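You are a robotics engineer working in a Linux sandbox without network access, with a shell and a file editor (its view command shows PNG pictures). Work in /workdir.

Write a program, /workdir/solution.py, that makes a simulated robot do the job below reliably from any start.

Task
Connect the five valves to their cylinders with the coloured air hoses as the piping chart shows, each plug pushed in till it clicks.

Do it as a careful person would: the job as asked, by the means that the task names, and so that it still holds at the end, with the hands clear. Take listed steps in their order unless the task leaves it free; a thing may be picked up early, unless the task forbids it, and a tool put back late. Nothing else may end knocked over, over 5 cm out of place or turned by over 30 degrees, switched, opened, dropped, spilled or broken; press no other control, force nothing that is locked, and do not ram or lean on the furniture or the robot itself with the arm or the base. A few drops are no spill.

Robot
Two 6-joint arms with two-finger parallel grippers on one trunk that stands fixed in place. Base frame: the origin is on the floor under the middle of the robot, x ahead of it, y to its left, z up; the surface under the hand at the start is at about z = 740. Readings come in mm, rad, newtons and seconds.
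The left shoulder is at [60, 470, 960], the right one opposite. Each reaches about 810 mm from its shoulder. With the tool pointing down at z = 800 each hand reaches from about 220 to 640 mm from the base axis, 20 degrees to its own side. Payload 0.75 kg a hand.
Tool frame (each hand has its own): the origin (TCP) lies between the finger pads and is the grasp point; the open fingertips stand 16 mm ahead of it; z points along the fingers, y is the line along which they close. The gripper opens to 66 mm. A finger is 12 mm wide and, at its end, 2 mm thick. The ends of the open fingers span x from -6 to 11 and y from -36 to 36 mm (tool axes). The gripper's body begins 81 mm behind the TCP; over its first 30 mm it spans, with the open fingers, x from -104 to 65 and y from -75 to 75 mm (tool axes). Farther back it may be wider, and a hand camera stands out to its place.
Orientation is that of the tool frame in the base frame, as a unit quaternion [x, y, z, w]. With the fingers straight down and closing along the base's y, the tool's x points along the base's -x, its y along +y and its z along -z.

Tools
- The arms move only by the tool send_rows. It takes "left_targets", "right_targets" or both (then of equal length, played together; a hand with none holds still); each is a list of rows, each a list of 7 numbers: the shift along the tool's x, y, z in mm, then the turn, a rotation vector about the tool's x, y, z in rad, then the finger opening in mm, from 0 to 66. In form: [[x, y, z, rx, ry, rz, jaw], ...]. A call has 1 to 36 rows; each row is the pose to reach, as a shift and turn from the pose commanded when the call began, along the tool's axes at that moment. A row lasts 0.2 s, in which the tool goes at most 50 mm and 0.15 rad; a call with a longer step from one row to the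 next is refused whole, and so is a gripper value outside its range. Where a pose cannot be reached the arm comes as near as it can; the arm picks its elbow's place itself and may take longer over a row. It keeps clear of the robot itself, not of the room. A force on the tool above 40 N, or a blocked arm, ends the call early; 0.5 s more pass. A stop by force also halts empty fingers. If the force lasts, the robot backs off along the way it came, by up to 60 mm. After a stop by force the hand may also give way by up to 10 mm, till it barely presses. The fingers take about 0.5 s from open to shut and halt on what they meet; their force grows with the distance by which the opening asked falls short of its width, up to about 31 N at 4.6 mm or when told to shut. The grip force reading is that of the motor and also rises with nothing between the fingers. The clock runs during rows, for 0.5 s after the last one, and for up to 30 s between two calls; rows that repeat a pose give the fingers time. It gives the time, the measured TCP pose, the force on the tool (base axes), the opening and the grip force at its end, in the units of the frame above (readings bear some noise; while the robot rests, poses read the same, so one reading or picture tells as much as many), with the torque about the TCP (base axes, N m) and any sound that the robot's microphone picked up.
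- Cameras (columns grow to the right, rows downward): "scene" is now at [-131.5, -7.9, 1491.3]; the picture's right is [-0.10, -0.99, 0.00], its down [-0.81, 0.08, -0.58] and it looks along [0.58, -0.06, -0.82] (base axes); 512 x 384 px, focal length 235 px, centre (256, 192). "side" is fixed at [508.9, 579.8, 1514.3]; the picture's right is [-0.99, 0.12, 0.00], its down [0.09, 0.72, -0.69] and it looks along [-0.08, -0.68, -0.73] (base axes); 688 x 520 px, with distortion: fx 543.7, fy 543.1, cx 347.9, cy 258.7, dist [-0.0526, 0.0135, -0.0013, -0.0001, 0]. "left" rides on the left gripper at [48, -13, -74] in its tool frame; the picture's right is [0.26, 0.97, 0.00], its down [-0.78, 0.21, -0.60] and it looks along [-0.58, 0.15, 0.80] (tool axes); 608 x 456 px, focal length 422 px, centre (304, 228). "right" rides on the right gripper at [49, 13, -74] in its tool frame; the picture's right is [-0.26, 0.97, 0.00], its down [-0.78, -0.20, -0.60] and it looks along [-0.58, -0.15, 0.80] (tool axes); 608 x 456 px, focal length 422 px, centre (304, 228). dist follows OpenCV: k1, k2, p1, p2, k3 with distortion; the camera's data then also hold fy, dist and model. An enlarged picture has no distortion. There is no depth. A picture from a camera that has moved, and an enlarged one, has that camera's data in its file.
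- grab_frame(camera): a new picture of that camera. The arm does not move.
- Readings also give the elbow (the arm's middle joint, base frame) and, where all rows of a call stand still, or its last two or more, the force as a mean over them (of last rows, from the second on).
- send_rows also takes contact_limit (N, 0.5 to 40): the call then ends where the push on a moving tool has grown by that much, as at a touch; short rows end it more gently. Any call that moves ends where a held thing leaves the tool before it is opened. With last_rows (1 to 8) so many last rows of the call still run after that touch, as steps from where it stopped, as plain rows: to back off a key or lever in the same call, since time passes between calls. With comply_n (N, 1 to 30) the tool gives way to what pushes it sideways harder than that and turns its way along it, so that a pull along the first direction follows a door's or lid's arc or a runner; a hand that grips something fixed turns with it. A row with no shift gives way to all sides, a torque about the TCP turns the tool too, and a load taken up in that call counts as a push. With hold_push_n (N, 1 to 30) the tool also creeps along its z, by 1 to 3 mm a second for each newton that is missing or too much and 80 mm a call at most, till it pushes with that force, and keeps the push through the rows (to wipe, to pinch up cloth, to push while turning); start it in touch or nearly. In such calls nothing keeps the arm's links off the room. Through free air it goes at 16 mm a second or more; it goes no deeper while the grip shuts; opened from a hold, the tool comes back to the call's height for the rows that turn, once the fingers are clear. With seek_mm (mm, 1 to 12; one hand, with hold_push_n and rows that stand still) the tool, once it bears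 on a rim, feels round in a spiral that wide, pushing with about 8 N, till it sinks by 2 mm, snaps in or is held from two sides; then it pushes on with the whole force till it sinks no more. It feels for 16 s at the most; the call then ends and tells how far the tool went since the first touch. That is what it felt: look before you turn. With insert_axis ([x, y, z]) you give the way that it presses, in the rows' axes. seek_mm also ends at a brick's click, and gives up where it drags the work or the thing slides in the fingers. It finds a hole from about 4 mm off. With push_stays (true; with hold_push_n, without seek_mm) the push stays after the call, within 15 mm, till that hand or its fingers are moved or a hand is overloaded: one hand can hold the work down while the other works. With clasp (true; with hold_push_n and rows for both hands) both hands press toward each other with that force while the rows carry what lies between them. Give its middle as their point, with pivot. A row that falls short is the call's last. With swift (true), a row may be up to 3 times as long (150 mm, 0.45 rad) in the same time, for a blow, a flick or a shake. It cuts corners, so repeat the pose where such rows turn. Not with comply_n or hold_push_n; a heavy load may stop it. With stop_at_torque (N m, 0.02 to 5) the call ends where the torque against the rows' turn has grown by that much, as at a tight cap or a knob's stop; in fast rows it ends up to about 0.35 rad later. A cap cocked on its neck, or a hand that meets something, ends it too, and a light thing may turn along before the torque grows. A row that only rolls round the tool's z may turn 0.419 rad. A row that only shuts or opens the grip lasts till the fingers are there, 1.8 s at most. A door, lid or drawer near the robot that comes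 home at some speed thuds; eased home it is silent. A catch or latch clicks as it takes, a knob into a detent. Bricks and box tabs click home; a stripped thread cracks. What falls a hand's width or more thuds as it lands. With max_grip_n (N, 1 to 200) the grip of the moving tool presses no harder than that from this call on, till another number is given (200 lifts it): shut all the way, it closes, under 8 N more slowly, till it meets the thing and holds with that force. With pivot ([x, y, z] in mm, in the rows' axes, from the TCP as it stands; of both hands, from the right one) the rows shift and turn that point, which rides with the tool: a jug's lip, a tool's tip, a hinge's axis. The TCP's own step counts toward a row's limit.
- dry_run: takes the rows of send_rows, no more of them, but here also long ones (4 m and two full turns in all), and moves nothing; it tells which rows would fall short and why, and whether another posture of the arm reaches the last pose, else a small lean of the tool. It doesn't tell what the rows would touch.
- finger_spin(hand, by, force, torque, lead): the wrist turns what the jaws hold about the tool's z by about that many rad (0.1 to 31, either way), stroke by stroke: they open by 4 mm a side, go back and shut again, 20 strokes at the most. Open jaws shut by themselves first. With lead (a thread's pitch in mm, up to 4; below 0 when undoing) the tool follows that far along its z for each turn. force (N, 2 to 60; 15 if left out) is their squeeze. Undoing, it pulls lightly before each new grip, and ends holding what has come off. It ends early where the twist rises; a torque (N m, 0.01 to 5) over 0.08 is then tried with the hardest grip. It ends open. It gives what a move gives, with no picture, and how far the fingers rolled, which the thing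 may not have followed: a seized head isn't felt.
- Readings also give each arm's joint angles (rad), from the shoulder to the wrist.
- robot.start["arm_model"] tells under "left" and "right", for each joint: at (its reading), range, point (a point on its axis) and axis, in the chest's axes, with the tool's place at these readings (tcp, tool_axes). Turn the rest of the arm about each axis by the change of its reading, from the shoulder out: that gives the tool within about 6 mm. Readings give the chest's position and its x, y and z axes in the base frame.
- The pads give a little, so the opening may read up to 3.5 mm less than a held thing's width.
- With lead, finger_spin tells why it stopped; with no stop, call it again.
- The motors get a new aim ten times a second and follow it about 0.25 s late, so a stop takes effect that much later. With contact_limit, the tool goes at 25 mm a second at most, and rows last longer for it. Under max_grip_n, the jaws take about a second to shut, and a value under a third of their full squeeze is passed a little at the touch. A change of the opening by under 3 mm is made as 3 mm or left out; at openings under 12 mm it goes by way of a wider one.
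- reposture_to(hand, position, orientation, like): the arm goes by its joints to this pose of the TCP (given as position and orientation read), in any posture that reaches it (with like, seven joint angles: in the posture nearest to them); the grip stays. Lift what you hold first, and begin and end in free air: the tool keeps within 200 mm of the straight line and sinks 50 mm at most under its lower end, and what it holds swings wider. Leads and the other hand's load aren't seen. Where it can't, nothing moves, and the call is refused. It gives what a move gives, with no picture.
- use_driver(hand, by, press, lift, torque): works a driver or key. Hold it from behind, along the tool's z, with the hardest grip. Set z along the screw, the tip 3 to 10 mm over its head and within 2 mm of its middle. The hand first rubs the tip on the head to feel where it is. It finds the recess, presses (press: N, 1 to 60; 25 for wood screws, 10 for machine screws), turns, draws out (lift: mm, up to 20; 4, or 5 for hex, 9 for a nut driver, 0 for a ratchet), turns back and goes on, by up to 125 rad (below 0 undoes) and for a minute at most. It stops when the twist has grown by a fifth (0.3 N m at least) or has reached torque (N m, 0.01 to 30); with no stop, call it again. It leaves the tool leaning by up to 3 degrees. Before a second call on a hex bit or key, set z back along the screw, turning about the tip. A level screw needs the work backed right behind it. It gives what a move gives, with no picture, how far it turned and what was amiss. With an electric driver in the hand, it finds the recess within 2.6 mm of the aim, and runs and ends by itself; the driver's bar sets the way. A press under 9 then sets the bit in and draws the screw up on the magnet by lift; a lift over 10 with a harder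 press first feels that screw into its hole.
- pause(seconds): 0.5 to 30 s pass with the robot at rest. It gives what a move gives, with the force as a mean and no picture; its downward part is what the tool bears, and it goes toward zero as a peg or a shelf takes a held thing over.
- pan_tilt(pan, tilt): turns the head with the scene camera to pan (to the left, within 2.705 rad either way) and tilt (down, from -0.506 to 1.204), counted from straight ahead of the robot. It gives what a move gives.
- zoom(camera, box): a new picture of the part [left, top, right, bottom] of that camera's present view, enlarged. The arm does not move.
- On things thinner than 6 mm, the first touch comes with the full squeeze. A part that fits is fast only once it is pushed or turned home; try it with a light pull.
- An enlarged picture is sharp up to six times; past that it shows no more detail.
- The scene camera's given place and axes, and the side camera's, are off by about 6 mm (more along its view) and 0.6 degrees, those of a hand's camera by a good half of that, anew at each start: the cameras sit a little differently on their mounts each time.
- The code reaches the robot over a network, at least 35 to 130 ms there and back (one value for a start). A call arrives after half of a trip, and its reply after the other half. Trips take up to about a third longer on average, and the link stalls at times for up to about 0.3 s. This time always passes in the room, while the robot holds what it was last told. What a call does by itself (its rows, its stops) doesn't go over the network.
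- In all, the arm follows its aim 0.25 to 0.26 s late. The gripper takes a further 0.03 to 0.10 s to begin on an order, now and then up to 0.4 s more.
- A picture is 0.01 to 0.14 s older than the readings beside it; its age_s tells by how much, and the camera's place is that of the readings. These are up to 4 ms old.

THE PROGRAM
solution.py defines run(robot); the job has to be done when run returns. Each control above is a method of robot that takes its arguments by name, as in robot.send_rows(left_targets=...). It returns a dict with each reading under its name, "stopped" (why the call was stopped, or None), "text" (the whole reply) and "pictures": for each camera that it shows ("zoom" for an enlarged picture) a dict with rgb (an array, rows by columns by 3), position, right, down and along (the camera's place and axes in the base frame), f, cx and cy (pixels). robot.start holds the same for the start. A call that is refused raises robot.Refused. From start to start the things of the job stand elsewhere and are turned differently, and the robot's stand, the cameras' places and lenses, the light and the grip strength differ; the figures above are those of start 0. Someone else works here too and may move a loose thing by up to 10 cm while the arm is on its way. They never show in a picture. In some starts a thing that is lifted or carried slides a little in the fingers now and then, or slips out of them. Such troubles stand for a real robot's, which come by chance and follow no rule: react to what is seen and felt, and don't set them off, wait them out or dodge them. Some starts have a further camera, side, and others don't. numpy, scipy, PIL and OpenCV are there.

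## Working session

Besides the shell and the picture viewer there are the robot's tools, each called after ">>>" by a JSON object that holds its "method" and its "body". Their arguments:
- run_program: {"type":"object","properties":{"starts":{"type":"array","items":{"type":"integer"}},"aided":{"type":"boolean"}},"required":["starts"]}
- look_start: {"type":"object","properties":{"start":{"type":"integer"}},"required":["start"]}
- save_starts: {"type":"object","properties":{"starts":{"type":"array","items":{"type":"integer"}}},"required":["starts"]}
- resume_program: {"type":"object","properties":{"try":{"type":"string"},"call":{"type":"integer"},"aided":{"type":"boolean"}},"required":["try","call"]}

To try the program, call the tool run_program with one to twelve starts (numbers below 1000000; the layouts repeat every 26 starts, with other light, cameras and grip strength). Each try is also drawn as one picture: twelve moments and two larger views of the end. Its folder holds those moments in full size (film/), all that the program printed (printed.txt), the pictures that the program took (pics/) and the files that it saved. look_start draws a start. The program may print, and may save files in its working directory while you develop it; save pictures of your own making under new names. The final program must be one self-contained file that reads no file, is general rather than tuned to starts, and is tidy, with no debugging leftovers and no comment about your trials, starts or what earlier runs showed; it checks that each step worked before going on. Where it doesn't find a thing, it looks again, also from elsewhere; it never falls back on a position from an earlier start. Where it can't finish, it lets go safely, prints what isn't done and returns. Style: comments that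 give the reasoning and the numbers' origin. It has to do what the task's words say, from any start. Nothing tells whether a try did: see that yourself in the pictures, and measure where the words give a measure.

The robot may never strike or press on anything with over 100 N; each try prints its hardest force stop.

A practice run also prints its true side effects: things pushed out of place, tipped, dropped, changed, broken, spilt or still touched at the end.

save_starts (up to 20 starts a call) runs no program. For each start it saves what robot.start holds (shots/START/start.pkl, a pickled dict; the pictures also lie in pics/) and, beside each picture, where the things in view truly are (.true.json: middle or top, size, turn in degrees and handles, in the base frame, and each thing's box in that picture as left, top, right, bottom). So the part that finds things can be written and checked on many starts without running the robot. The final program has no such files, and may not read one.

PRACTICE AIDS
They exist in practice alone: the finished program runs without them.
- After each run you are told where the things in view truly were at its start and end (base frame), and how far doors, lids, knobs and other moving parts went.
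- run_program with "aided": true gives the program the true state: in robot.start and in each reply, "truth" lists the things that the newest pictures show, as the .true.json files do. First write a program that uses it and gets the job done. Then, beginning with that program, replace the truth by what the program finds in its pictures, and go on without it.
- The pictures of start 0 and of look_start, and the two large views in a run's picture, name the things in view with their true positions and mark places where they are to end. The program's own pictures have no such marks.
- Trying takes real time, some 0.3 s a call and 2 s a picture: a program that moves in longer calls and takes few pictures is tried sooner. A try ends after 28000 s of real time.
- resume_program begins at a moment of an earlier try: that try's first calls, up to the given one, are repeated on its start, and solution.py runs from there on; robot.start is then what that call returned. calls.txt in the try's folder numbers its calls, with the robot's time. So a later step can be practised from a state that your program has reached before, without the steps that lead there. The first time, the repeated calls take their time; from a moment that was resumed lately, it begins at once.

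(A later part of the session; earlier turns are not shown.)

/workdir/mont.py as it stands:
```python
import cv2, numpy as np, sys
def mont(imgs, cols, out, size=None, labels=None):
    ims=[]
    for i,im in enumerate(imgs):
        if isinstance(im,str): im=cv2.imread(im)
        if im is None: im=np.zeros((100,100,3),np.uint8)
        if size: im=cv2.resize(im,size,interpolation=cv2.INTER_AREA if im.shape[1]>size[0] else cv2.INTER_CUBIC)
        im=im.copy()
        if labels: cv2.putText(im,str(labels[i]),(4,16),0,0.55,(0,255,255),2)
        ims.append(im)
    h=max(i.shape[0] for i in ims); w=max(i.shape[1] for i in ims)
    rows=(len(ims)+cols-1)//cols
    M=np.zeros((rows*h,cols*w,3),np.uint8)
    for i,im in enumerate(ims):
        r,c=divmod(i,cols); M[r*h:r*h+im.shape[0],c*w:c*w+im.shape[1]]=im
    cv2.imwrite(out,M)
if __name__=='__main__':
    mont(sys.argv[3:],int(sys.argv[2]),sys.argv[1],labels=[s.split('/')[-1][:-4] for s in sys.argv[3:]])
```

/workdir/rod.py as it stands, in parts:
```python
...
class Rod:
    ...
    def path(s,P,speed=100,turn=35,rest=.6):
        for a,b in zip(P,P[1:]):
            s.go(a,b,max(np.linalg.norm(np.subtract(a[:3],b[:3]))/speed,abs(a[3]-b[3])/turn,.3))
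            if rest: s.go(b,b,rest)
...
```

View /workdir/v/a.png

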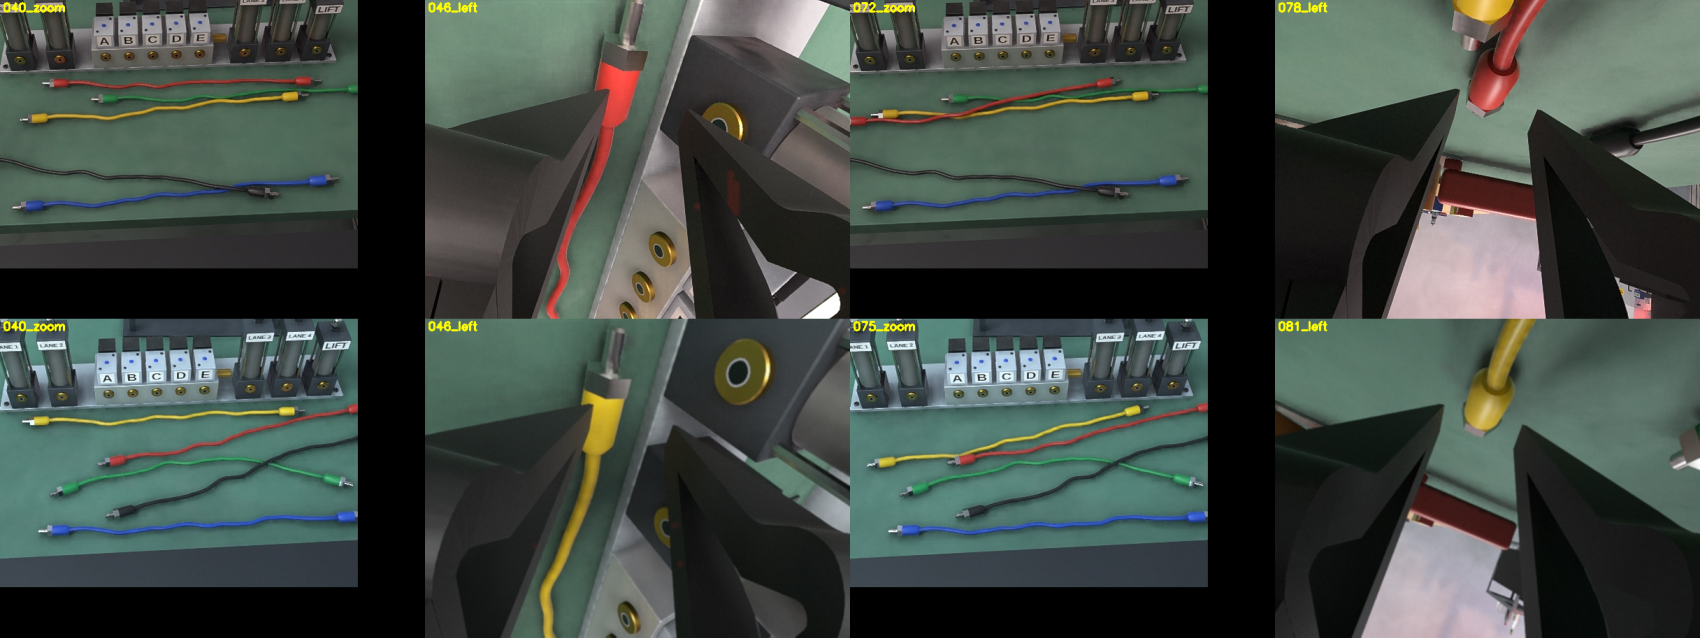

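>>> {"method": "run_program", "body": {"starts": [520019,780020,123456,654321,999999,31415,271828,5003,77781,400014,88891,161801]}}

```text
start 520019: the program ran to its end; ended at 1166 s after 812 calls; force stops 1, the hardest at 40 N; side effects: none; picture: runs/042_start520019/film.png
truly, at the start (base frame, mm): red air hose middle [396.0, -140.0, 745.0]; red hose plug middle [416.0, 86.0, 747.0], turned -2.0 degrees; red hose plug middle [369.0, -365.0, 747.0], turned 175.0 degrees; blue air hose middle [293.0, -64.0, 745.0]; blue hose plug middle [278.0, 162.0, 747.0], turned 2.0 degrees; blue hose plug middle [321.0, -289.0, 747.0], turned -164.0 degrees; yellow air hose middle [507.0, 74.0, 745.0]; yellow hose plug middle [503.0, 300.0, 747.0], turned 6.0 degrees; yellow hose plug middle [487.0, -152.0, 747.0], turned 173.0 degrees; black air hose middle [317.0, -130.0, 745.0]; black hose plug middle [351.0, 93.0, 748.0], turned 160.0 degrees; black hose plug middle [278.0, -353.0, 748.0], turned 166.0 degrees; green air hose middle [354.0, 52.0, 747.0]; green hose plug middle [384.0, 274.0, 747.0], turned 0.0 degrees; green hose plug middle [261.0, -148.0, 747.0], turned 148.0 degrees; red tape gun middle [459.0, 427.0, 769.0], turned 5.0 degrees
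truly, at the end (base frame, mm): red air hose middle [416.0, 134.0, 763.0]; red hose plug middle [531.0, 54.0, 780.0], turned -88.0 degrees; red hose plug middle [531.0, 205.0, 780.0], turned -92.0 degrees; blue air hose middle [421.0, -88.0, 766.0]; blue hose plug middle [531.0, -195.0, 780.0], turned -89.0 degrees; blue hose plug middle [531.0, 12.0, 780.0], turned -91.0 degrees; yellow air hose middle [418.0, 57.0, 760.0]; yellow hose plug middle [531.0, -30.0, 780.0], turned -89.0 degrees; yellow hose plug middle [531.0, 135.0, 780.0], turned -91.0 degrees; black air hose middle [427.0, -195.0, 770.0]; black hose plug middle [531.0, -325.0, 780.0], turned 90.0 degrees; black hose plug middle [531.0, -72.0, 780.0], turned 90.0 degrees; green air hose middle [417.0, -183.0, 762.0]; green hose plug middle [531.0, -260.0, 780.0], turned -89.0 degrees; green hose plug middle [531.0, -114.0, 780.0], turned -91.0 degrees; red tape gun middle [459.0, 427.0, 769.0], turned 5.0 degrees
All ten plugs have clicked into their ports.

start 780020: the program ran to its end; ended at 1128 s after 746 calls; force stops 0; side effects: none; picture: runs/042_start780020/film.png
truly, at the start (base frame, mm): red air hose middle [440.0, -68.0, 747.0]; red hose plug middle [379.0, 150.0, 747.0], turned 11.0 degrees; red hose plug middle [511.0, -283.0, 747.0], turned -160.0 degrees; blue air hose middle [303.0, -41.0, 745.0]; blue hose plug middle [323.0, 185.0, 748.0], turned -5.0 degrees; blue hose plug middle [284.0, -266.0, 748.0], turned 175.0 degrees; yellow air hose middle [466.0, -48.0, 745.0]; yellow hose plug middle [467.0, 178.0, 748.0], turned -176.0 degrees; yellow hose plug middle [428.0, -269.0, 748.0], turned -15.0 degrees; black air hose middle [338.0,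 -133.0, 745.0]; black hose plug middle [337.0, 94.0, 748.0], turned 180.0 degrees; black hose plug middle [338.0, -359.0, 748.0], turned 180.0 degrees; green air hose middle [397.0, -153.0, 745.0]; green hose plug middle [408.0, 74.0, 748.0], turned -11.0 degrees; green hose plug middle [393.0, -379.0, 748.0], turned 180.0 degrees
truly, at the end (base frame, mm): red air hose middle [417.0, 33.0, 761.0]; red hose plug middle [531.0, -46.0, 780.0], turned 67.0 degrees; red hose plug middle [531.0, 105.0, 780.0], turned 90.0 degrees; blue air hose middle [422.0, -190.0, 763.0]; blue hose plug middle [531.0, -295.0, 780.0], turned -89.0 degrees; blue hose plug middle [531.0, -88.0, 780.0], turned -92.0 degrees; yellow air hose middle [418.0, -38.0, 766.0]; yellow hose plug middle [531.0, -130.0, 780.0], turned 89.0 degrees; yellow hose plug middle [531.0, 35.0, 780.0], turned 114.0 degrees; black air hose middle [427.0, -296.0, 768.0]; black hose plug middle [531.0, -425.0, 780.0], turned -90.0 degrees; black hose plug middle [531.0, -172.0, 780.0], turned -90.0 degrees; green air hose middle [418.0, -284.0, 761.0]; green hose plug middle [531.0, -360.0, 780.0], turned -80.0 degrees; green hose plug middle [531.0, -214.0, 780.0], turned -92.0 degrees; brown carton back bottom flap middle [344.0, 560.0, 751.0], turned to 0.0 degrees (shut 90.0, open 0.0)
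truly, parts that move: brown carton back bottom flap turns from 90 (shut) to 0 (open) degrees: 0 at the start, 0 to 0 on the way, 0 at the end; brown carton right bottom flap turns from 90 (shut) to 0 (open) degrees: -0 at the start, -0 to -0 on the way, -0 at the end
Setback with the black hose: something is in the way of a finger
Setback with the yellow hose: something is in the way of a finger
Setback with the yellow hose: something is in the way of a finger
All ten plugs have clicked into their ports.

start 123456: the program ran to its end; ended at 1021 s after 726 calls; force stops 0; side effects: none; picture: runs/042_start123456/film.png
truly, at the start (base frame, mm): red air hose middle [419.0, -170.0, 745.0]; red hose plug middle [373.0, 52.0, 748.0], turned -169.0 degrees; red hose plug middle [464.0, -392.0, 748.0], turned -169.0 degrees; blue air hose middle [255.0, -90.0, 745.0]; blue hose plug middle [256.0, 137.0, 748.0], turned 0.0 degrees; blue hose plug middle [254.0, -316.0, 748.0], turned 179.0 degrees; yellow air hose middle [464.0, -43.0, 745.0]; yellow hose plug middle [465.0, 184.0, 748.0], turned 179.0 degrees; yellow hose plug middle [463.0, -269.0, 748.0], turned 179.0 degrees; black air hose middle [346.0, -178.0, 747.0]; black hose plug middle [280.0, 38.0, 747.0], turned 15.0 degrees; black hose plug middle [408.0, -396.0, 747.0], turned -164.0 degrees; green air hose middle [355.0, -94.0, 745.0]; green hose plug middle [324.0, 127.0, 748.0], turned -161.0 degrees; green hose plug middle [317.0, -312.0, 748.0], turned -20.0 degrees; piping chart middle [745.0, -134.0, 940.0], turned -93.0 degrees
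truly, at the end (base frame, mm): red air hose middle [366.0, 127.0, 764.0]; red hose plug middle [481.0, 54.0, 780.0], turned 91.0 degrees; red hose plug middle [481.0, 205.0, 780.0], turned 90.0 degrees; blue air hose middle [371.0, -89.0, 767.0]; blue hose plug middle [481.0, -195.0, 780.0], turned -89.0 degrees; blue hose plug middle [481.0, 12.0, 780.0], turned -90.0 degrees; yellow air hose middle [367.0, 57.0, 762.0]; yellow hose plug middle [481.0, -30.0, 780.0], turned 89.0 degrees; yellow hose plug middle [481.0, 135.0, 780.0], turned 91.0 degrees; black air hose middle [380.0, -195.0, 761.0]; black hose plug middle [481.0, -325.0, 780.0], turned -88.0 degrees; black hose plug middle [481.0, -72.0, 780.0], turned -91.0 degrees; green air hose middle [367.0, -181.0, 762.0]; green hose plug middle [481.0, -260.0, 780.0], turned -88.0 degrees; green hose plug middle [481.0, -114.0, 780.0], turned -91.0 degrees; red tape gun middle [409.0, 427.0, 769.0], turned 5.0 degrees
All ten plugs have clicked into their ports.

start 654321: the program ran to its end; ended at 1115 s after 753 calls; force stops 1, the hardest at 40 N; side effects: none; picture: runs/042_start654321/film.png
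truly, at the start (base frame, mm): red air hose middle [425.0, -186.0, 745.0]; red hose plug middle [427.0, 41.0, 748.0], turned 2.0 degrees; red hose plug middle [423.0, -412.0, 748.0], turned 179.0 degrees; blue air hose middle [341.0, -33.0, 745.0]; blue hose plug middle [352.0, 192.0, 747.0], turned 180.0 degrees; blue hose plug middle [285.0, -246.0, 748.0], turned -38.0 degrees; yellow air hose middle [462.0, -147.0, 745.0]; yellow hose plug middle [465.0, 80.0, 748.0], turned 179.0 degrees; yellow hose plug middle [459.0, -373.0, 748.0], turned 179.0 degrees; black air hose middle [345.0, -194.0, 747.0]; black hose plug middle [504.0, -59.0, 747.0], turned 115.0 degrees; black hose plug middle [284.0, -400.0, 747.0], turned -1.0 degrees; green air hose middle [409.0, -91.0, 745.0]; green hose plug middle [419.0, 135.0, 748.0], turned 177.0 degrees; green hose plug middle [400.0, -318.0, 748.0], turned 176.0 degrees
truly, at the end (base frame, mm): red air hose middle [416.0, 82.0, 762.0]; red hose plug middle [531.0, 4.0, 780.0], turned 91.0 degrees; red hose plug middle [531.0, 155.0, 780.0], turned 90.0 degrees; blue air hose middle [421.0, -145.0, 768.0]; blue hose plug middle [531.0, -245.0, 780.0], turned -91.0 degrees; blue hose plug middle [531.0, -38.0, 780.0], turned 88.0 degrees; yellow air hose middle [416.0, 7.0, 767.0]; yellow hose plug middle [531.0, -80.0, 780.0], turned -87.0 degrees; yellow hose plug middle [531.0, 85.0, 780.0], turned -99.0 degrees; black air hose middle [429.0, -247.0, 762.0]; black hose plug middle [531.0, -375.0, 780.0], turned 87.0 degrees; black hose plug middle [531.0, -122.0, 780.0], turned 91.0 degrees; green air hose middle [417.0, -233.0, 762.0]; green hose plug middle [531.0, -310.0, 780.0], turned -89.0 degrees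; green hose plug middle [531.0, -164.0, 780.0], turned -91.0 degrees; red tape gun middle [458.0, 378.0, 769.0], turned 5.0 degrees
Setback with the green hose: something is in the way of a finger
All ten plugs have clicked into their ports.

start 999999: the program ran to its end; ended at 1079 s after 741 calls; force stops 0; side effects: none; picture: runs/042_start999999/film.png
truly, at the start (base frame, mm): red air hose middle [472.0, -160.0, 745.0]; red hose plug middle [425.0, 62.0, 748.0], turned 14.0 degrees; red hose plug middle [518.0, -382.0, 748.0], turned -171.0 degrees; blue air hose middle [288.0, 1.0, 745.0]; blue hose plug middle [296.0, 228.0, 748.0], turned -2.0 degrees; blue hose plug middle [279.0, -225.0, 748.0], turned 177.0 degrees; yellow air hose middle [469.0, -51.0, 746.0]; yellow hose plug middle [447.0, 175.0, 747.0], turned -174.0 degrees; yellow hose plug middle [482.0, -276.0, 748.0], turned -9.0 degrees; black air hose middle [333.0, -118.0, 745.0]; black hose plug middle [351.0, 108.0, 748.0], turned 175.0 degrees; black hose plug middle [315.0, -344.0, 748.0], turned 175.0 degrees; green air hose middle [401.0, -30.0, 745.0]; green hose plug middle [404.0, 196.0, 748.0], turned 179.0 degrees; green hose plug middle [398.0, -257.0, 748.0], turned 179.0 degrees
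truly, at the end (base frame, mm): red air hose middle [416.0, 133.0, 762.0]; red hose plug middle [531.0, 54.0, 780.0], turned 89.0 degrees; red hose plug middle [531.0, 205.0, 780.0], turned 91.0 degrees; blue air hose middle [421.0, -89.0, 768.0]; blue hose plug middle [531.0, -195.0, 780.0], turned -88.0 degrees; blue hose plug middle [531.0, 12.0, 780.0], turned -91.0 degrees; yellow air hose middle [419.0, 60.0, 761.0]; yellow hose plug middle [531.0, -30.0, 780.0], turned 88.0 degrees; yellow hose plug middle [531.0, 135.0, 780.0], turned 91.0 degrees; black air hose middle [428.0, -195.0, 768.0]; black hose plug middle [532.0, -325.0, 780.0], turned 90.0 degrees; black hose plug middle [531.0, -72.0, 780.0], turned 91.0 degrees; green air hose middle [417.0, -182.0, 761.0]; green hose plug middle [531.0, -260.0, 780.0], turned 90.0 degrees; green hose plug middle [531.0, -114.0, 780.0], turned 92.0 degrees; red tape gun middle [459.0, 427.0, 769.0], turned 5.0 degrees
Setback with the red hose: something is in the way of a finger
All ten plugs have clicked into their ports.

start 31415: the program ran to its end; ended at 1016 s after 678 calls; force stops 0; side effects: none; picture: runs/042_start31415/film.png
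truly, at the start (base frame, mm): red air hose middle [505.0, -123.0, 746.0]; red hose plug middle [534.0, 99.0, 747.0], turned 168.0 degrees; red hose plug middle [510.0, -349.0, 747.0], turned 2.0 degrees; blue air hose middle [307.0, 45.0, 745.0]; blue hose plug middle [335.0, 270.0, 748.0], turned -7.0 degrees; blue hose plug middle [278.0, -179.0, 748.0], turned 172.0 degrees; yellow air hose middle [497.0, 44.0, 745.0]; yellow hose plug middle [496.0, 270.0, 748.0], turned 179.0 degrees; yellow hose plug middle [482.0, -180.0, 748.0], turned -60.0 degrees; black air hose middle [349.0, 65.0, 745.0]; black hose plug middle [373.0, 290.0, 748.0], turned 156.0 degrees; black hose plug middle [334.0, -161.0, 748.0], turned 175.0 degrees; green air hose middle [373.0, -55.0, 745.0]; green hose plug middle [380.0, 170.0, 748.0], turned 172.0 degrees; green hose plug middle [377.0, -282.0, 748.0], turned -179.0 degrees
truly, at the end (base frame, mm): red air hose middle [416.0, 134.0, 762.0]; red hose plug middle [531.0, 54.0, 780.0], turned 89.0 degrees; red hose plug middle [531.0, 205.0, 780.0], turned 90.0 degrees; blue air hose middle [421.0, -89.0, 766.0]; blue hose plug middle [531.0, -195.0, 780.0], turned -89.0 degrees; blue hose plug middle [531.0, 12.0, 780.0], turned -91.0 degrees; yellow air hose middle [417.0, 57.0, 761.0]; yellow hose plug middle [531.0, -30.0, 780.0], turned 86.0 degrees; yellow hose plug middle [531.0, 135.0, 780.0], turned 91.0 degrees; black air hose middle [428.0, -199.0, 769.0]; black hose plug middle [532.0, -325.0, 780.0], turned -90.0 degrees; black hose plug middle [531.0, -72.0, 780.0], turned -89.0 degrees; green air hose middle [417.0, -182.0, 761.0]; green hose plug middle [531.0, -260.0, 780.0], turned -3.0 degrees; green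 hose plug middle [531.0, -114.0, 780.0], turned -92.0 degrees; red tape gun middle [459.0, 427.0, 769.0], turned 5.0 degrees
All ten plugs have clicked into their ports.

start 271828: the program ran to its end; ended at 1074 s after 703 calls; force stops 0; side effects: none; picture: runs/042_start271828/film.png
truly, at the start (base frame, mm): red air hose middle [447.0, -127.0, 745.0]; red hose plug middle [398.0, 94.0, 748.0], turned -166.0 degrees; red hose plug middle [479.0, -351.0, 748.0], turned 8.0 degrees; blue air hose middle [283.0, -97.0, 745.0]; blue hose plug middle [290.0, 130.0, 748.0], turned -2.0 degrees; blue hose plug middle [276.0, -323.0, 748.0], turned 178.0 degrees; yellow air hose middle [477.0, -30.0, 745.0]; yellow hose plug middle [444.0, 194.0, 748.0], turned -31.0 degrees; yellow hose plug middle [507.0, -254.0, 748.0], turned -172.0 degrees; black air hose middle [337.0, -139.0, 745.0]; black hose plug middle [341.0, 88.0, 748.0], turned 179.0 degrees; black hose plug middle [333.0, -365.0, 748.0], turned 179.0 degrees; green air hose middle [433.0, 45.0, 746.0]; green hose plug middle [478.0, 267.0, 747.0], turned -11.0 degrees; green hose plug middle [379.0, -175.0, 747.0], turned 166.0 degrees
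truly, at the end (base frame, mm): red air hose middle [416.0, 132.0, 761.0]; red hose plug middle [531.0, 54.0, 780.0], turned 88.0 degrees; red hose plug middle [531.0, 205.0, 780.0], turned 91.0 degrees; blue air hose middle [421.0, -89.0, 768.0]; blue hose plug middle [531.0, -195.0, 780.0], turned -89.0 degrees; blue hose plug middle [531.0, 12.0, 780.0], turned -91.0 degrees; yellow air hose middle [418.0, 56.0, 761.0]; yellow hose plug middle [531.0, -30.0, 780.0], turned 87.0 degrees; yellow hose plug middle [531.0, 135.0, 780.0], turned 91.0 degrees; black air hose middle [428.0, -196.0, 767.0]; black hose plug middle [531.0, -325.0, 780.0], turned 89.0 degrees; black hose plug middle [531.0, -72.0, 780.0], turned 91.0 degrees; green air hose middle [418.0, -179.0, 760.0]; green hose plug middle [531.0, -260.0, 780.0], turned -88.0 degrees; green hose plug middle [531.0, -114.0, 780.0], turned -92.0 degrees; red tape gun middle [459.0, 427.0, 769.0], turned 5.0 degrees
All ten plugs have clicked into their ports.

start 5003: the program ran to its end; ended at 984 s after 674 calls; force stops 0; side effects: none; picture: runs/042_start5003/film.png
truly, at the start (base frame, mm): red air hose middle [440.0, -194.0, 745.0]; red hose plug middle [415.0, 31.0, 748.0], turned 6.0 degrees; red hose plug middle [478.0, -417.0, 748.0], turned -168.0 degrees; blue air hose middle [295.0, -136.0, 745.0]; blue hose plug middle [301.0, 90.0, 748.0], turned -1.0 degrees; blue hose plug middle [289.0, -363.0, 748.0], turned 178.0 degrees; yellow air hose middle [471.0, -128.0, 746.0]; yellow hose plug middle [498.0, 97.0, 747.0], turned 175.0 degrees; yellow hose plug middle [429.0, -350.0, 748.0], turned -23.0 degrees; black air hose middle [325.0, -5.0, 745.0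]; black hose plug middle [328.0, 221.0, 748.0], turned 179.0 degrees; black hose plug middle [323.0, -232.0, 748.0], turned 179.0 degrees; green air hose middle [387.0, -117.0, 745.0]; green hose plug middle [363.0, 108.0, 748.0], turned -177.0 degrees; green hose plug middle [408.0, -343.0, 748.0], turned -177.0 degrees
truly, at the end (base frame, mm): red air hose middle [416.0, 134.0, 762.0]; red hose plug middle [531.0, 54.0, 780.0], turned 89.0 degrees; red hose plug middle [531.0, 205.0, 780.0], turned 90.0 degrees; blue air hose middle [421.0, -88.0, 764.0]; blue hose plug middle [531.0, -195.0, 780.0], turned 77.0 degrees; blue hose plug middle [531.0, 12.0, 780.0], turned -98.0 degrees; yellow air hose middle [418.0, 56.0, 761.0]; yellow hose plug middle [531.0, -30.0, 780.0], turned -90.0 degrees; yellow hose plug middle [531.0, 135.0, 780.0], turned -91.0 degrees; black air hose middle [428.0, -195.0, 769.0]; black hose plug middle [532.0, -325.0, 780.0], turned 89.0 degrees; black hose plug middle [531.0, -72.0, 780.0], turned 92.0 degrees; green air hose middle [417.0, -182.0, 761.0]; green hose plug middle [531.0, -260.0, 780.0], turned 91.0 degrees; green hose plug middle [532.0, -114.0, 780.0], turned 94.0 degrees; red tape gun middle [458.0, 427.0, 769.0], turned 5.0 degrees
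All ten plugs have clicked into their ports.

start 77781: the program ran to its end; ended at 914 s after 666 calls; force stops 0; side effects: none; picture: runs/042_start77781/film.png
truly, at the start (base frame, mm): red air hose middle [423.0, 61.0, 745.0]; red hose plug middle [409.0, 288.0, 748.0], turned 4.0 degrees; red hose plug middle [435.0, -165.0, 748.0], turned -177.0 degrees; blue air hose middle [305.0, 32.0, 745.0]; blue hose plug middle [315.0, 258.0, 748.0], turned -2.0 degrees; blue hose plug middle [295.0, -195.0, 748.0], turned 177.0 degrees; yellow air hose middle [457.0, -41.0, 744.0]; yellow hose plug middle [507.0, 177.0, 748.0], turned 159.0 degrees; yellow hose plug middle [441.0, -266.0, 748.0], turned 178.0 degrees; black air hose middle [332.0, -117.0, 745.0]; black hose plug middle [347.0, 109.0, 748.0], turned 176.0 degrees; black hose plug middle [318.0, -343.0, 748.0], turned 176.0 degrees; green air hose middle [459.0, 87.0, 747.0]; green hose plug middle [426.0, 311.0, 747.0], turned -172.0 degrees; green hose plug middle [503.0, -136.0, 747.0], turned 13.0 degrees
truly, at the end (base frame, mm): red air hose middle [417.0, 134.0, 761.0]; red hose plug middle [531.0, 54.0, 780.0], turned -89.0 degrees; red hose plug middle [531.0, 205.0, 780.0], turned 90.0 degrees; blue air hose middle [421.0, -89.0, 768.0]; blue hose plug middle [531.0, -195.0, 780.0], turned -88.0 degrees; blue hose plug middle [531.0, 12.0, 780.0], turned -91.0 degrees; yellow air hose middle [417.0, 57.0, 763.0]; yellow hose plug middle [531.0, -30.0, 780.0], turned 86.0 degrees; yellow hose plug middle [531.0, 135.0, 780.0], turned 91.0 degrees; black air hose middle [428.0, -196.0, 767.0]; black hose plug middle [531.0, -325.0, 780.0], turned -90.0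 degrees; black hose plug middle [531.0, -72.0, 780.0], turned -91.0 degrees; green air hose middle [416.0, -184.0, 761.0]; green hose plug middle [531.0, -260.0, 780.0], turned 90.0 degrees; green hose plug middle [531.0, -114.0, 780.0], turned 90.0 degrees; red tape gun middle [459.0, 427.0, 769.0], turned 5.0 degrees
All ten plugs have clicked into their ports.

start 400014: the program ran to its end; ended at 970 s after 645 calls; force stops 0; side effects: none; picture: runs/042_start400014/film.png
truly, at the start (base frame, mm): red air hose middle [431.0, -139.0, 745.0]; red hose plug middle [451.0, 86.0, 748.0], turned 2.0 degrees; red hose plug middle [404.0, -363.0, 748.0], turned -10.0 degrees; blue air hose middle [261.0, -84.0, 745.0]; blue hose plug middle [258.0, 143.0, 748.0], turned 1.0 degrees; blue hose plug middle [263.0, -310.0, 748.0], turned -180.0 degrees; yellow air hose middle [388.0, -5.0, 745.0]; yellow hose plug middle [376.0, 221.0, 748.0], turned -175.0 degrees; yellow hose plug middle [377.0, -231.0, 748.0], turned 168.0 degrees; black air hose middle [302.0, -82.0, 745.0]; black hose plug middle [300.0, 144.0, 748.0], turned -180.0 degrees; black hose plug middle [304.0, -309.0, 748.0], turned -180.0 degrees; green air hose middle [357.0, -84.0, 745.0]; green hose plug middle [347.0, 143.0, 748.0], turned -178.0 degrees; green hose plug middle [366.0, -310.0, 748.0], turned -178.0 degrees; red tape gun middle [409.0, 427.0, 769.0], turned 5.0 degrees
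truly, at the end (base frame, mm): red air hose middle [366.0, 129.0, 761.0]; red hose plug middle [481.0, 54.0, 780.0], turned -88.0 degrees; red hose plug middle [481.0, 205.0, 780.0], turned 92.0 degrees; blue air hose middle [370.0, -89.0, 770.0]; blue hose plug middle [481.0, -195.0, 780.0], turned -86.0 degrees; blue hose plug middle [481.0, 12.0, 780.0], turned -88.0 degrees; yellow air hose middle [367.0, 60.0, 767.0]; yellow hose plug middle [481.0, -30.0, 780.0], turned 39.0 degrees; yellow hose plug middle [481.0, 135.0, 780.0], turned 90.0 degrees; black air hose middle [378.0, -195.0, 768.0]; black hose plug middle [481.0, -325.0, 780.0], turned 90.0 degrees; black hose plug middle [481.0, -72.0, 780.0], turned 91.0 degrees; green air hose middle [367.0, -182.0, 761.0]; green hose plug middle [481.0, -260.0, 780.0], turned 89.0 degrees; green hose plug middle [481.0, -114.0, 780.0], turned 91.0 degrees; red tape gun middle [407.0, 434.0, 769.0], turned -1.0 degrees
All ten plugs have clicked into their ports.

start 88891: the program ran to its end; ended at 1189 s after 782 calls; force stops 0; side effects: none; picture: runs/042_start88891/film.png
truly, at the start (base frame, mm): red air hose middle [450.0, 67.0, 745.0]; red hose plug middle [488.0, 290.0, 748.0], turned 171.0 degrees; red hose plug middle [422.0, -158.0, 748.0], turned 177.0 degrees; blue air hose middle [311.0, -10.0, 745.0]; blue hose plug middle [299.0, 216.0, 748.0], turned 3.0 degrees; blue hose plug middle [323.0, -236.0, 748.0], turned -177.0 degrees; yellow air hose middle [470.0, -83.0, 746.0]; yellow hose plug middle [531.0, 130.0, 747.0], turned 154.0 degrees; yellow hose plug middle [477.0, -306.0, 747.0], turned 12.0 degrees; black air hose middle [379.0, -137.0, 745.0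]; black hose plug middle [338.0, 86.0, 748.0], turned -170.0 degrees; black hose plug middle [420.0, -360.0, 748.0], turned -170.0 degrees; green air hose middle [462.0, 30.0, 746.0]; green hose plug middle [417.0, 252.0, 747.0], turned 6.0 degrees; green hose plug middle [503.0, -192.0, 747.0], turned -171.0 degrees
truly, at the end (base frame, mm): red air hose middle [416.0, 133.0, 762.0]; red hose plug middle [531.0, 54.0, 780.0], turned 90.0 degrees; red hose plug middle [531.0, 205.0, 780.0], turned 90.0 degrees; blue air hose middle [424.0, -85.0, 764.0]; blue hose plug middle [531.0, -195.0, 780.0], turned -86.0 degrees; blue hose plug middle [531.0, 12.0, 780.0], turned -91.0 degrees; yellow air hose middle [418.0, 60.0, 766.0]; yellow hose plug middle [531.0, 135.0, 780.0], turned 89.0 degrees; yellow hose plug middle [531.0, -30.0, 780.0], turned 91.0 degrees; black air hose middle [432.0, -187.0, 762.0]; black hose plug middle [531.0, -325.0, 780.0], turned -85.0 degrees; black hose plug middle [531.0, -73.0, 780.0], turned -92.0 degrees; green air hose middle [418.0, -175.0, 764.0]; green hose plug middle [531.0, -260.0, 780.0], turned 90.0 degrees; green hose plug middle [531.0, -114.0, 780.0], turned 88.0 degrees; red tape gun middle [458.0, 428.0, 769.0], turned 4.0 degrees
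Setback with the yellow hose: it is not where it was
Setback with the yellow hose: it is not where it was
Setback with the yellow hose: it lies awkwardly
Setback with the yellow hose: something is in the way of a finger
Setback with the yellow hose: something holds the hand back
All ten plugs have clicked into their ports.

start 161801: the program ran to its end; ended at 1185 s after 795 calls; force stops 0; side effects: none; picture: runs/042_start161801/film.png
truly, at the start (base frame, mm): red air hose middle [419.0, -26.0, 745.0]; red hose plug middle [423.0, 201.0, 748.0], turned 177.0 degrees; red hose plug middle [415.0, -252.0, 748.0], turned -57.0 degrees; blue air hose middle [322.0, -205.0, 745.0]; blue hose plug middle [304.0, 21.0, 748.0], turned 5.0 degrees; blue hose plug middle [341.0, -431.0, 748.0], turned -176.0 degrees; yellow air hose middle [493.0, 5.0, 745.0]; yellow hose plug middle [507.0, 231.0, 748.0], turned 174.0 degrees; yellow hose plug middle [481.0, -222.0, 748.0], turned 176.0 degrees; black air hose middle [394.0, -125.0, 746.0]; black hose plug middle [343.0, 95.0, 747.0], turned -166.0 degrees; black hose plug middle [449.0, -345.0, 748.0], turned 7.0 degrees; green air hose middle [464.0, -158.0, 750.0]; green hose plug middle [544.0, 45.0, 793.0], turned 29.0 degrees; green hose plug middle [400.0, -374.0, 747.0], turned 167.0 degrees
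truly, at the end (base frame, mm): red air hose middle [417.0, 84.0, 762.0]; red hose plug middle [531.0, 4.0, 780.0], turned 89.0 degrees; red hose plug middle [531.0, 155.0, 780.0], turned 90.0 degrees; blue air hose middle [422.0, -139.0, 761.0]; blue hose plug middle [531.0, -245.0, 780.0], turned 88.0 degrees; blue hose plug middle [531.0, -38.0, 780.0], turned -108.0 degrees; yellow air hose middle [418.0, 10.0, 766.0]; yellow hose plug middle [531.0, -80.0, 780.0], turned -89.0 degrees; yellow hose plug middle [531.0, 85.0, 780.0], turned -91.0 degrees; black air hose middle [429.0, -245.0, 760.0]; black hose plug middle [531.0, -375.0, 780.0], turned 86.0 degrees; black hose plug middle [531.0, -122.0, 780.0], turned 93.0 degrees; green air hose middle [415.0, -234.0, 762.0]; green hose plug middle [531.0, -310.0, 780.0], turned 88.0 degrees; green hose plug middle [531.0, -164.0, 780.0], turned 91.0 degrees; red tape gun middle [459.0, 377.0, 769.0], turned 5.0 degrees
Setback with the yellow hose: the plug does not show in the fingers
Setback with the yellow hose: something holds the hand back
Setback with the yellow hose: something holds the hand back
Setback with the yellow hose: the fingers shut to 16 mm
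Setback with the yellow hose: the fingers shut to 16 mm
All ten plugs have clicked into their ports.
```

```bash
cd /workdir && python3 - <<'E'
import glob,os,cv2,numpy as np
from mont import mont
ims,labels=[],[]
for r in ('042_start161801','042_start88891'):
    pics=sorted(glob.glob(f'runs/{r}/pics/*_zoom.png'),key=lambda p:int(os.path.basename(p).split('_')[0]))
    n=[int(os.path.basename(p).split('_')[0]) for p in pics]
    groups=[]
    for p,k in zip(pics,n):
        if groups and k-groups[-1][-1][1]==1: groups[-1].append((p,k))
        else: groups.append([(p,k)])
    mids=[g[1] for g in groups][1:]
    sel=mids[:14]+mids[-1:]
    for p,k in sel: ims.append(p); labels.append(f'{r[9:]}:{k}')
mont(ims,6,'v/a.png',size=(300,225),labels=labels)
E
cmp solution.py runs/042_start161801/solution.py && cmp solution.py runs/040_start281/solution.py && echo same; grep -n "open(\|np.load\|pickle\|truth" solution.py
```

```text
same
```

View /workdir/v/a.png

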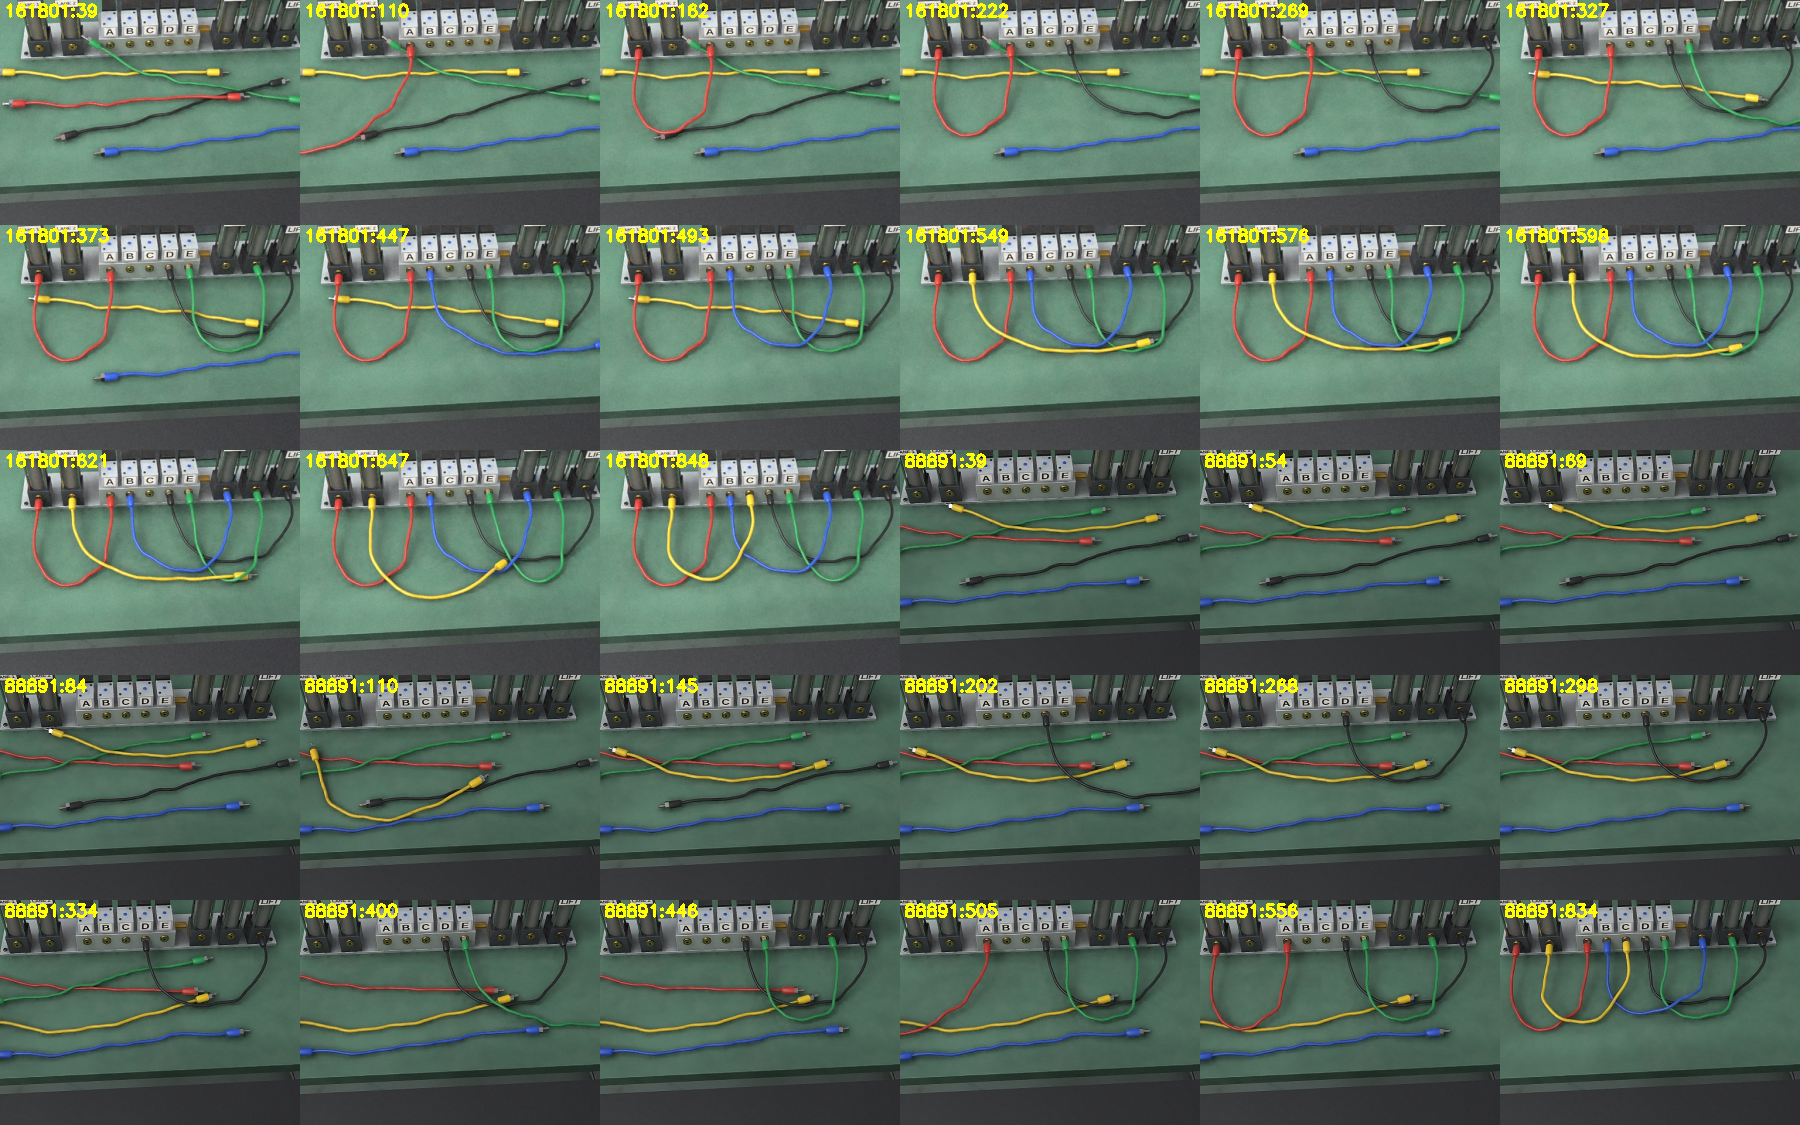

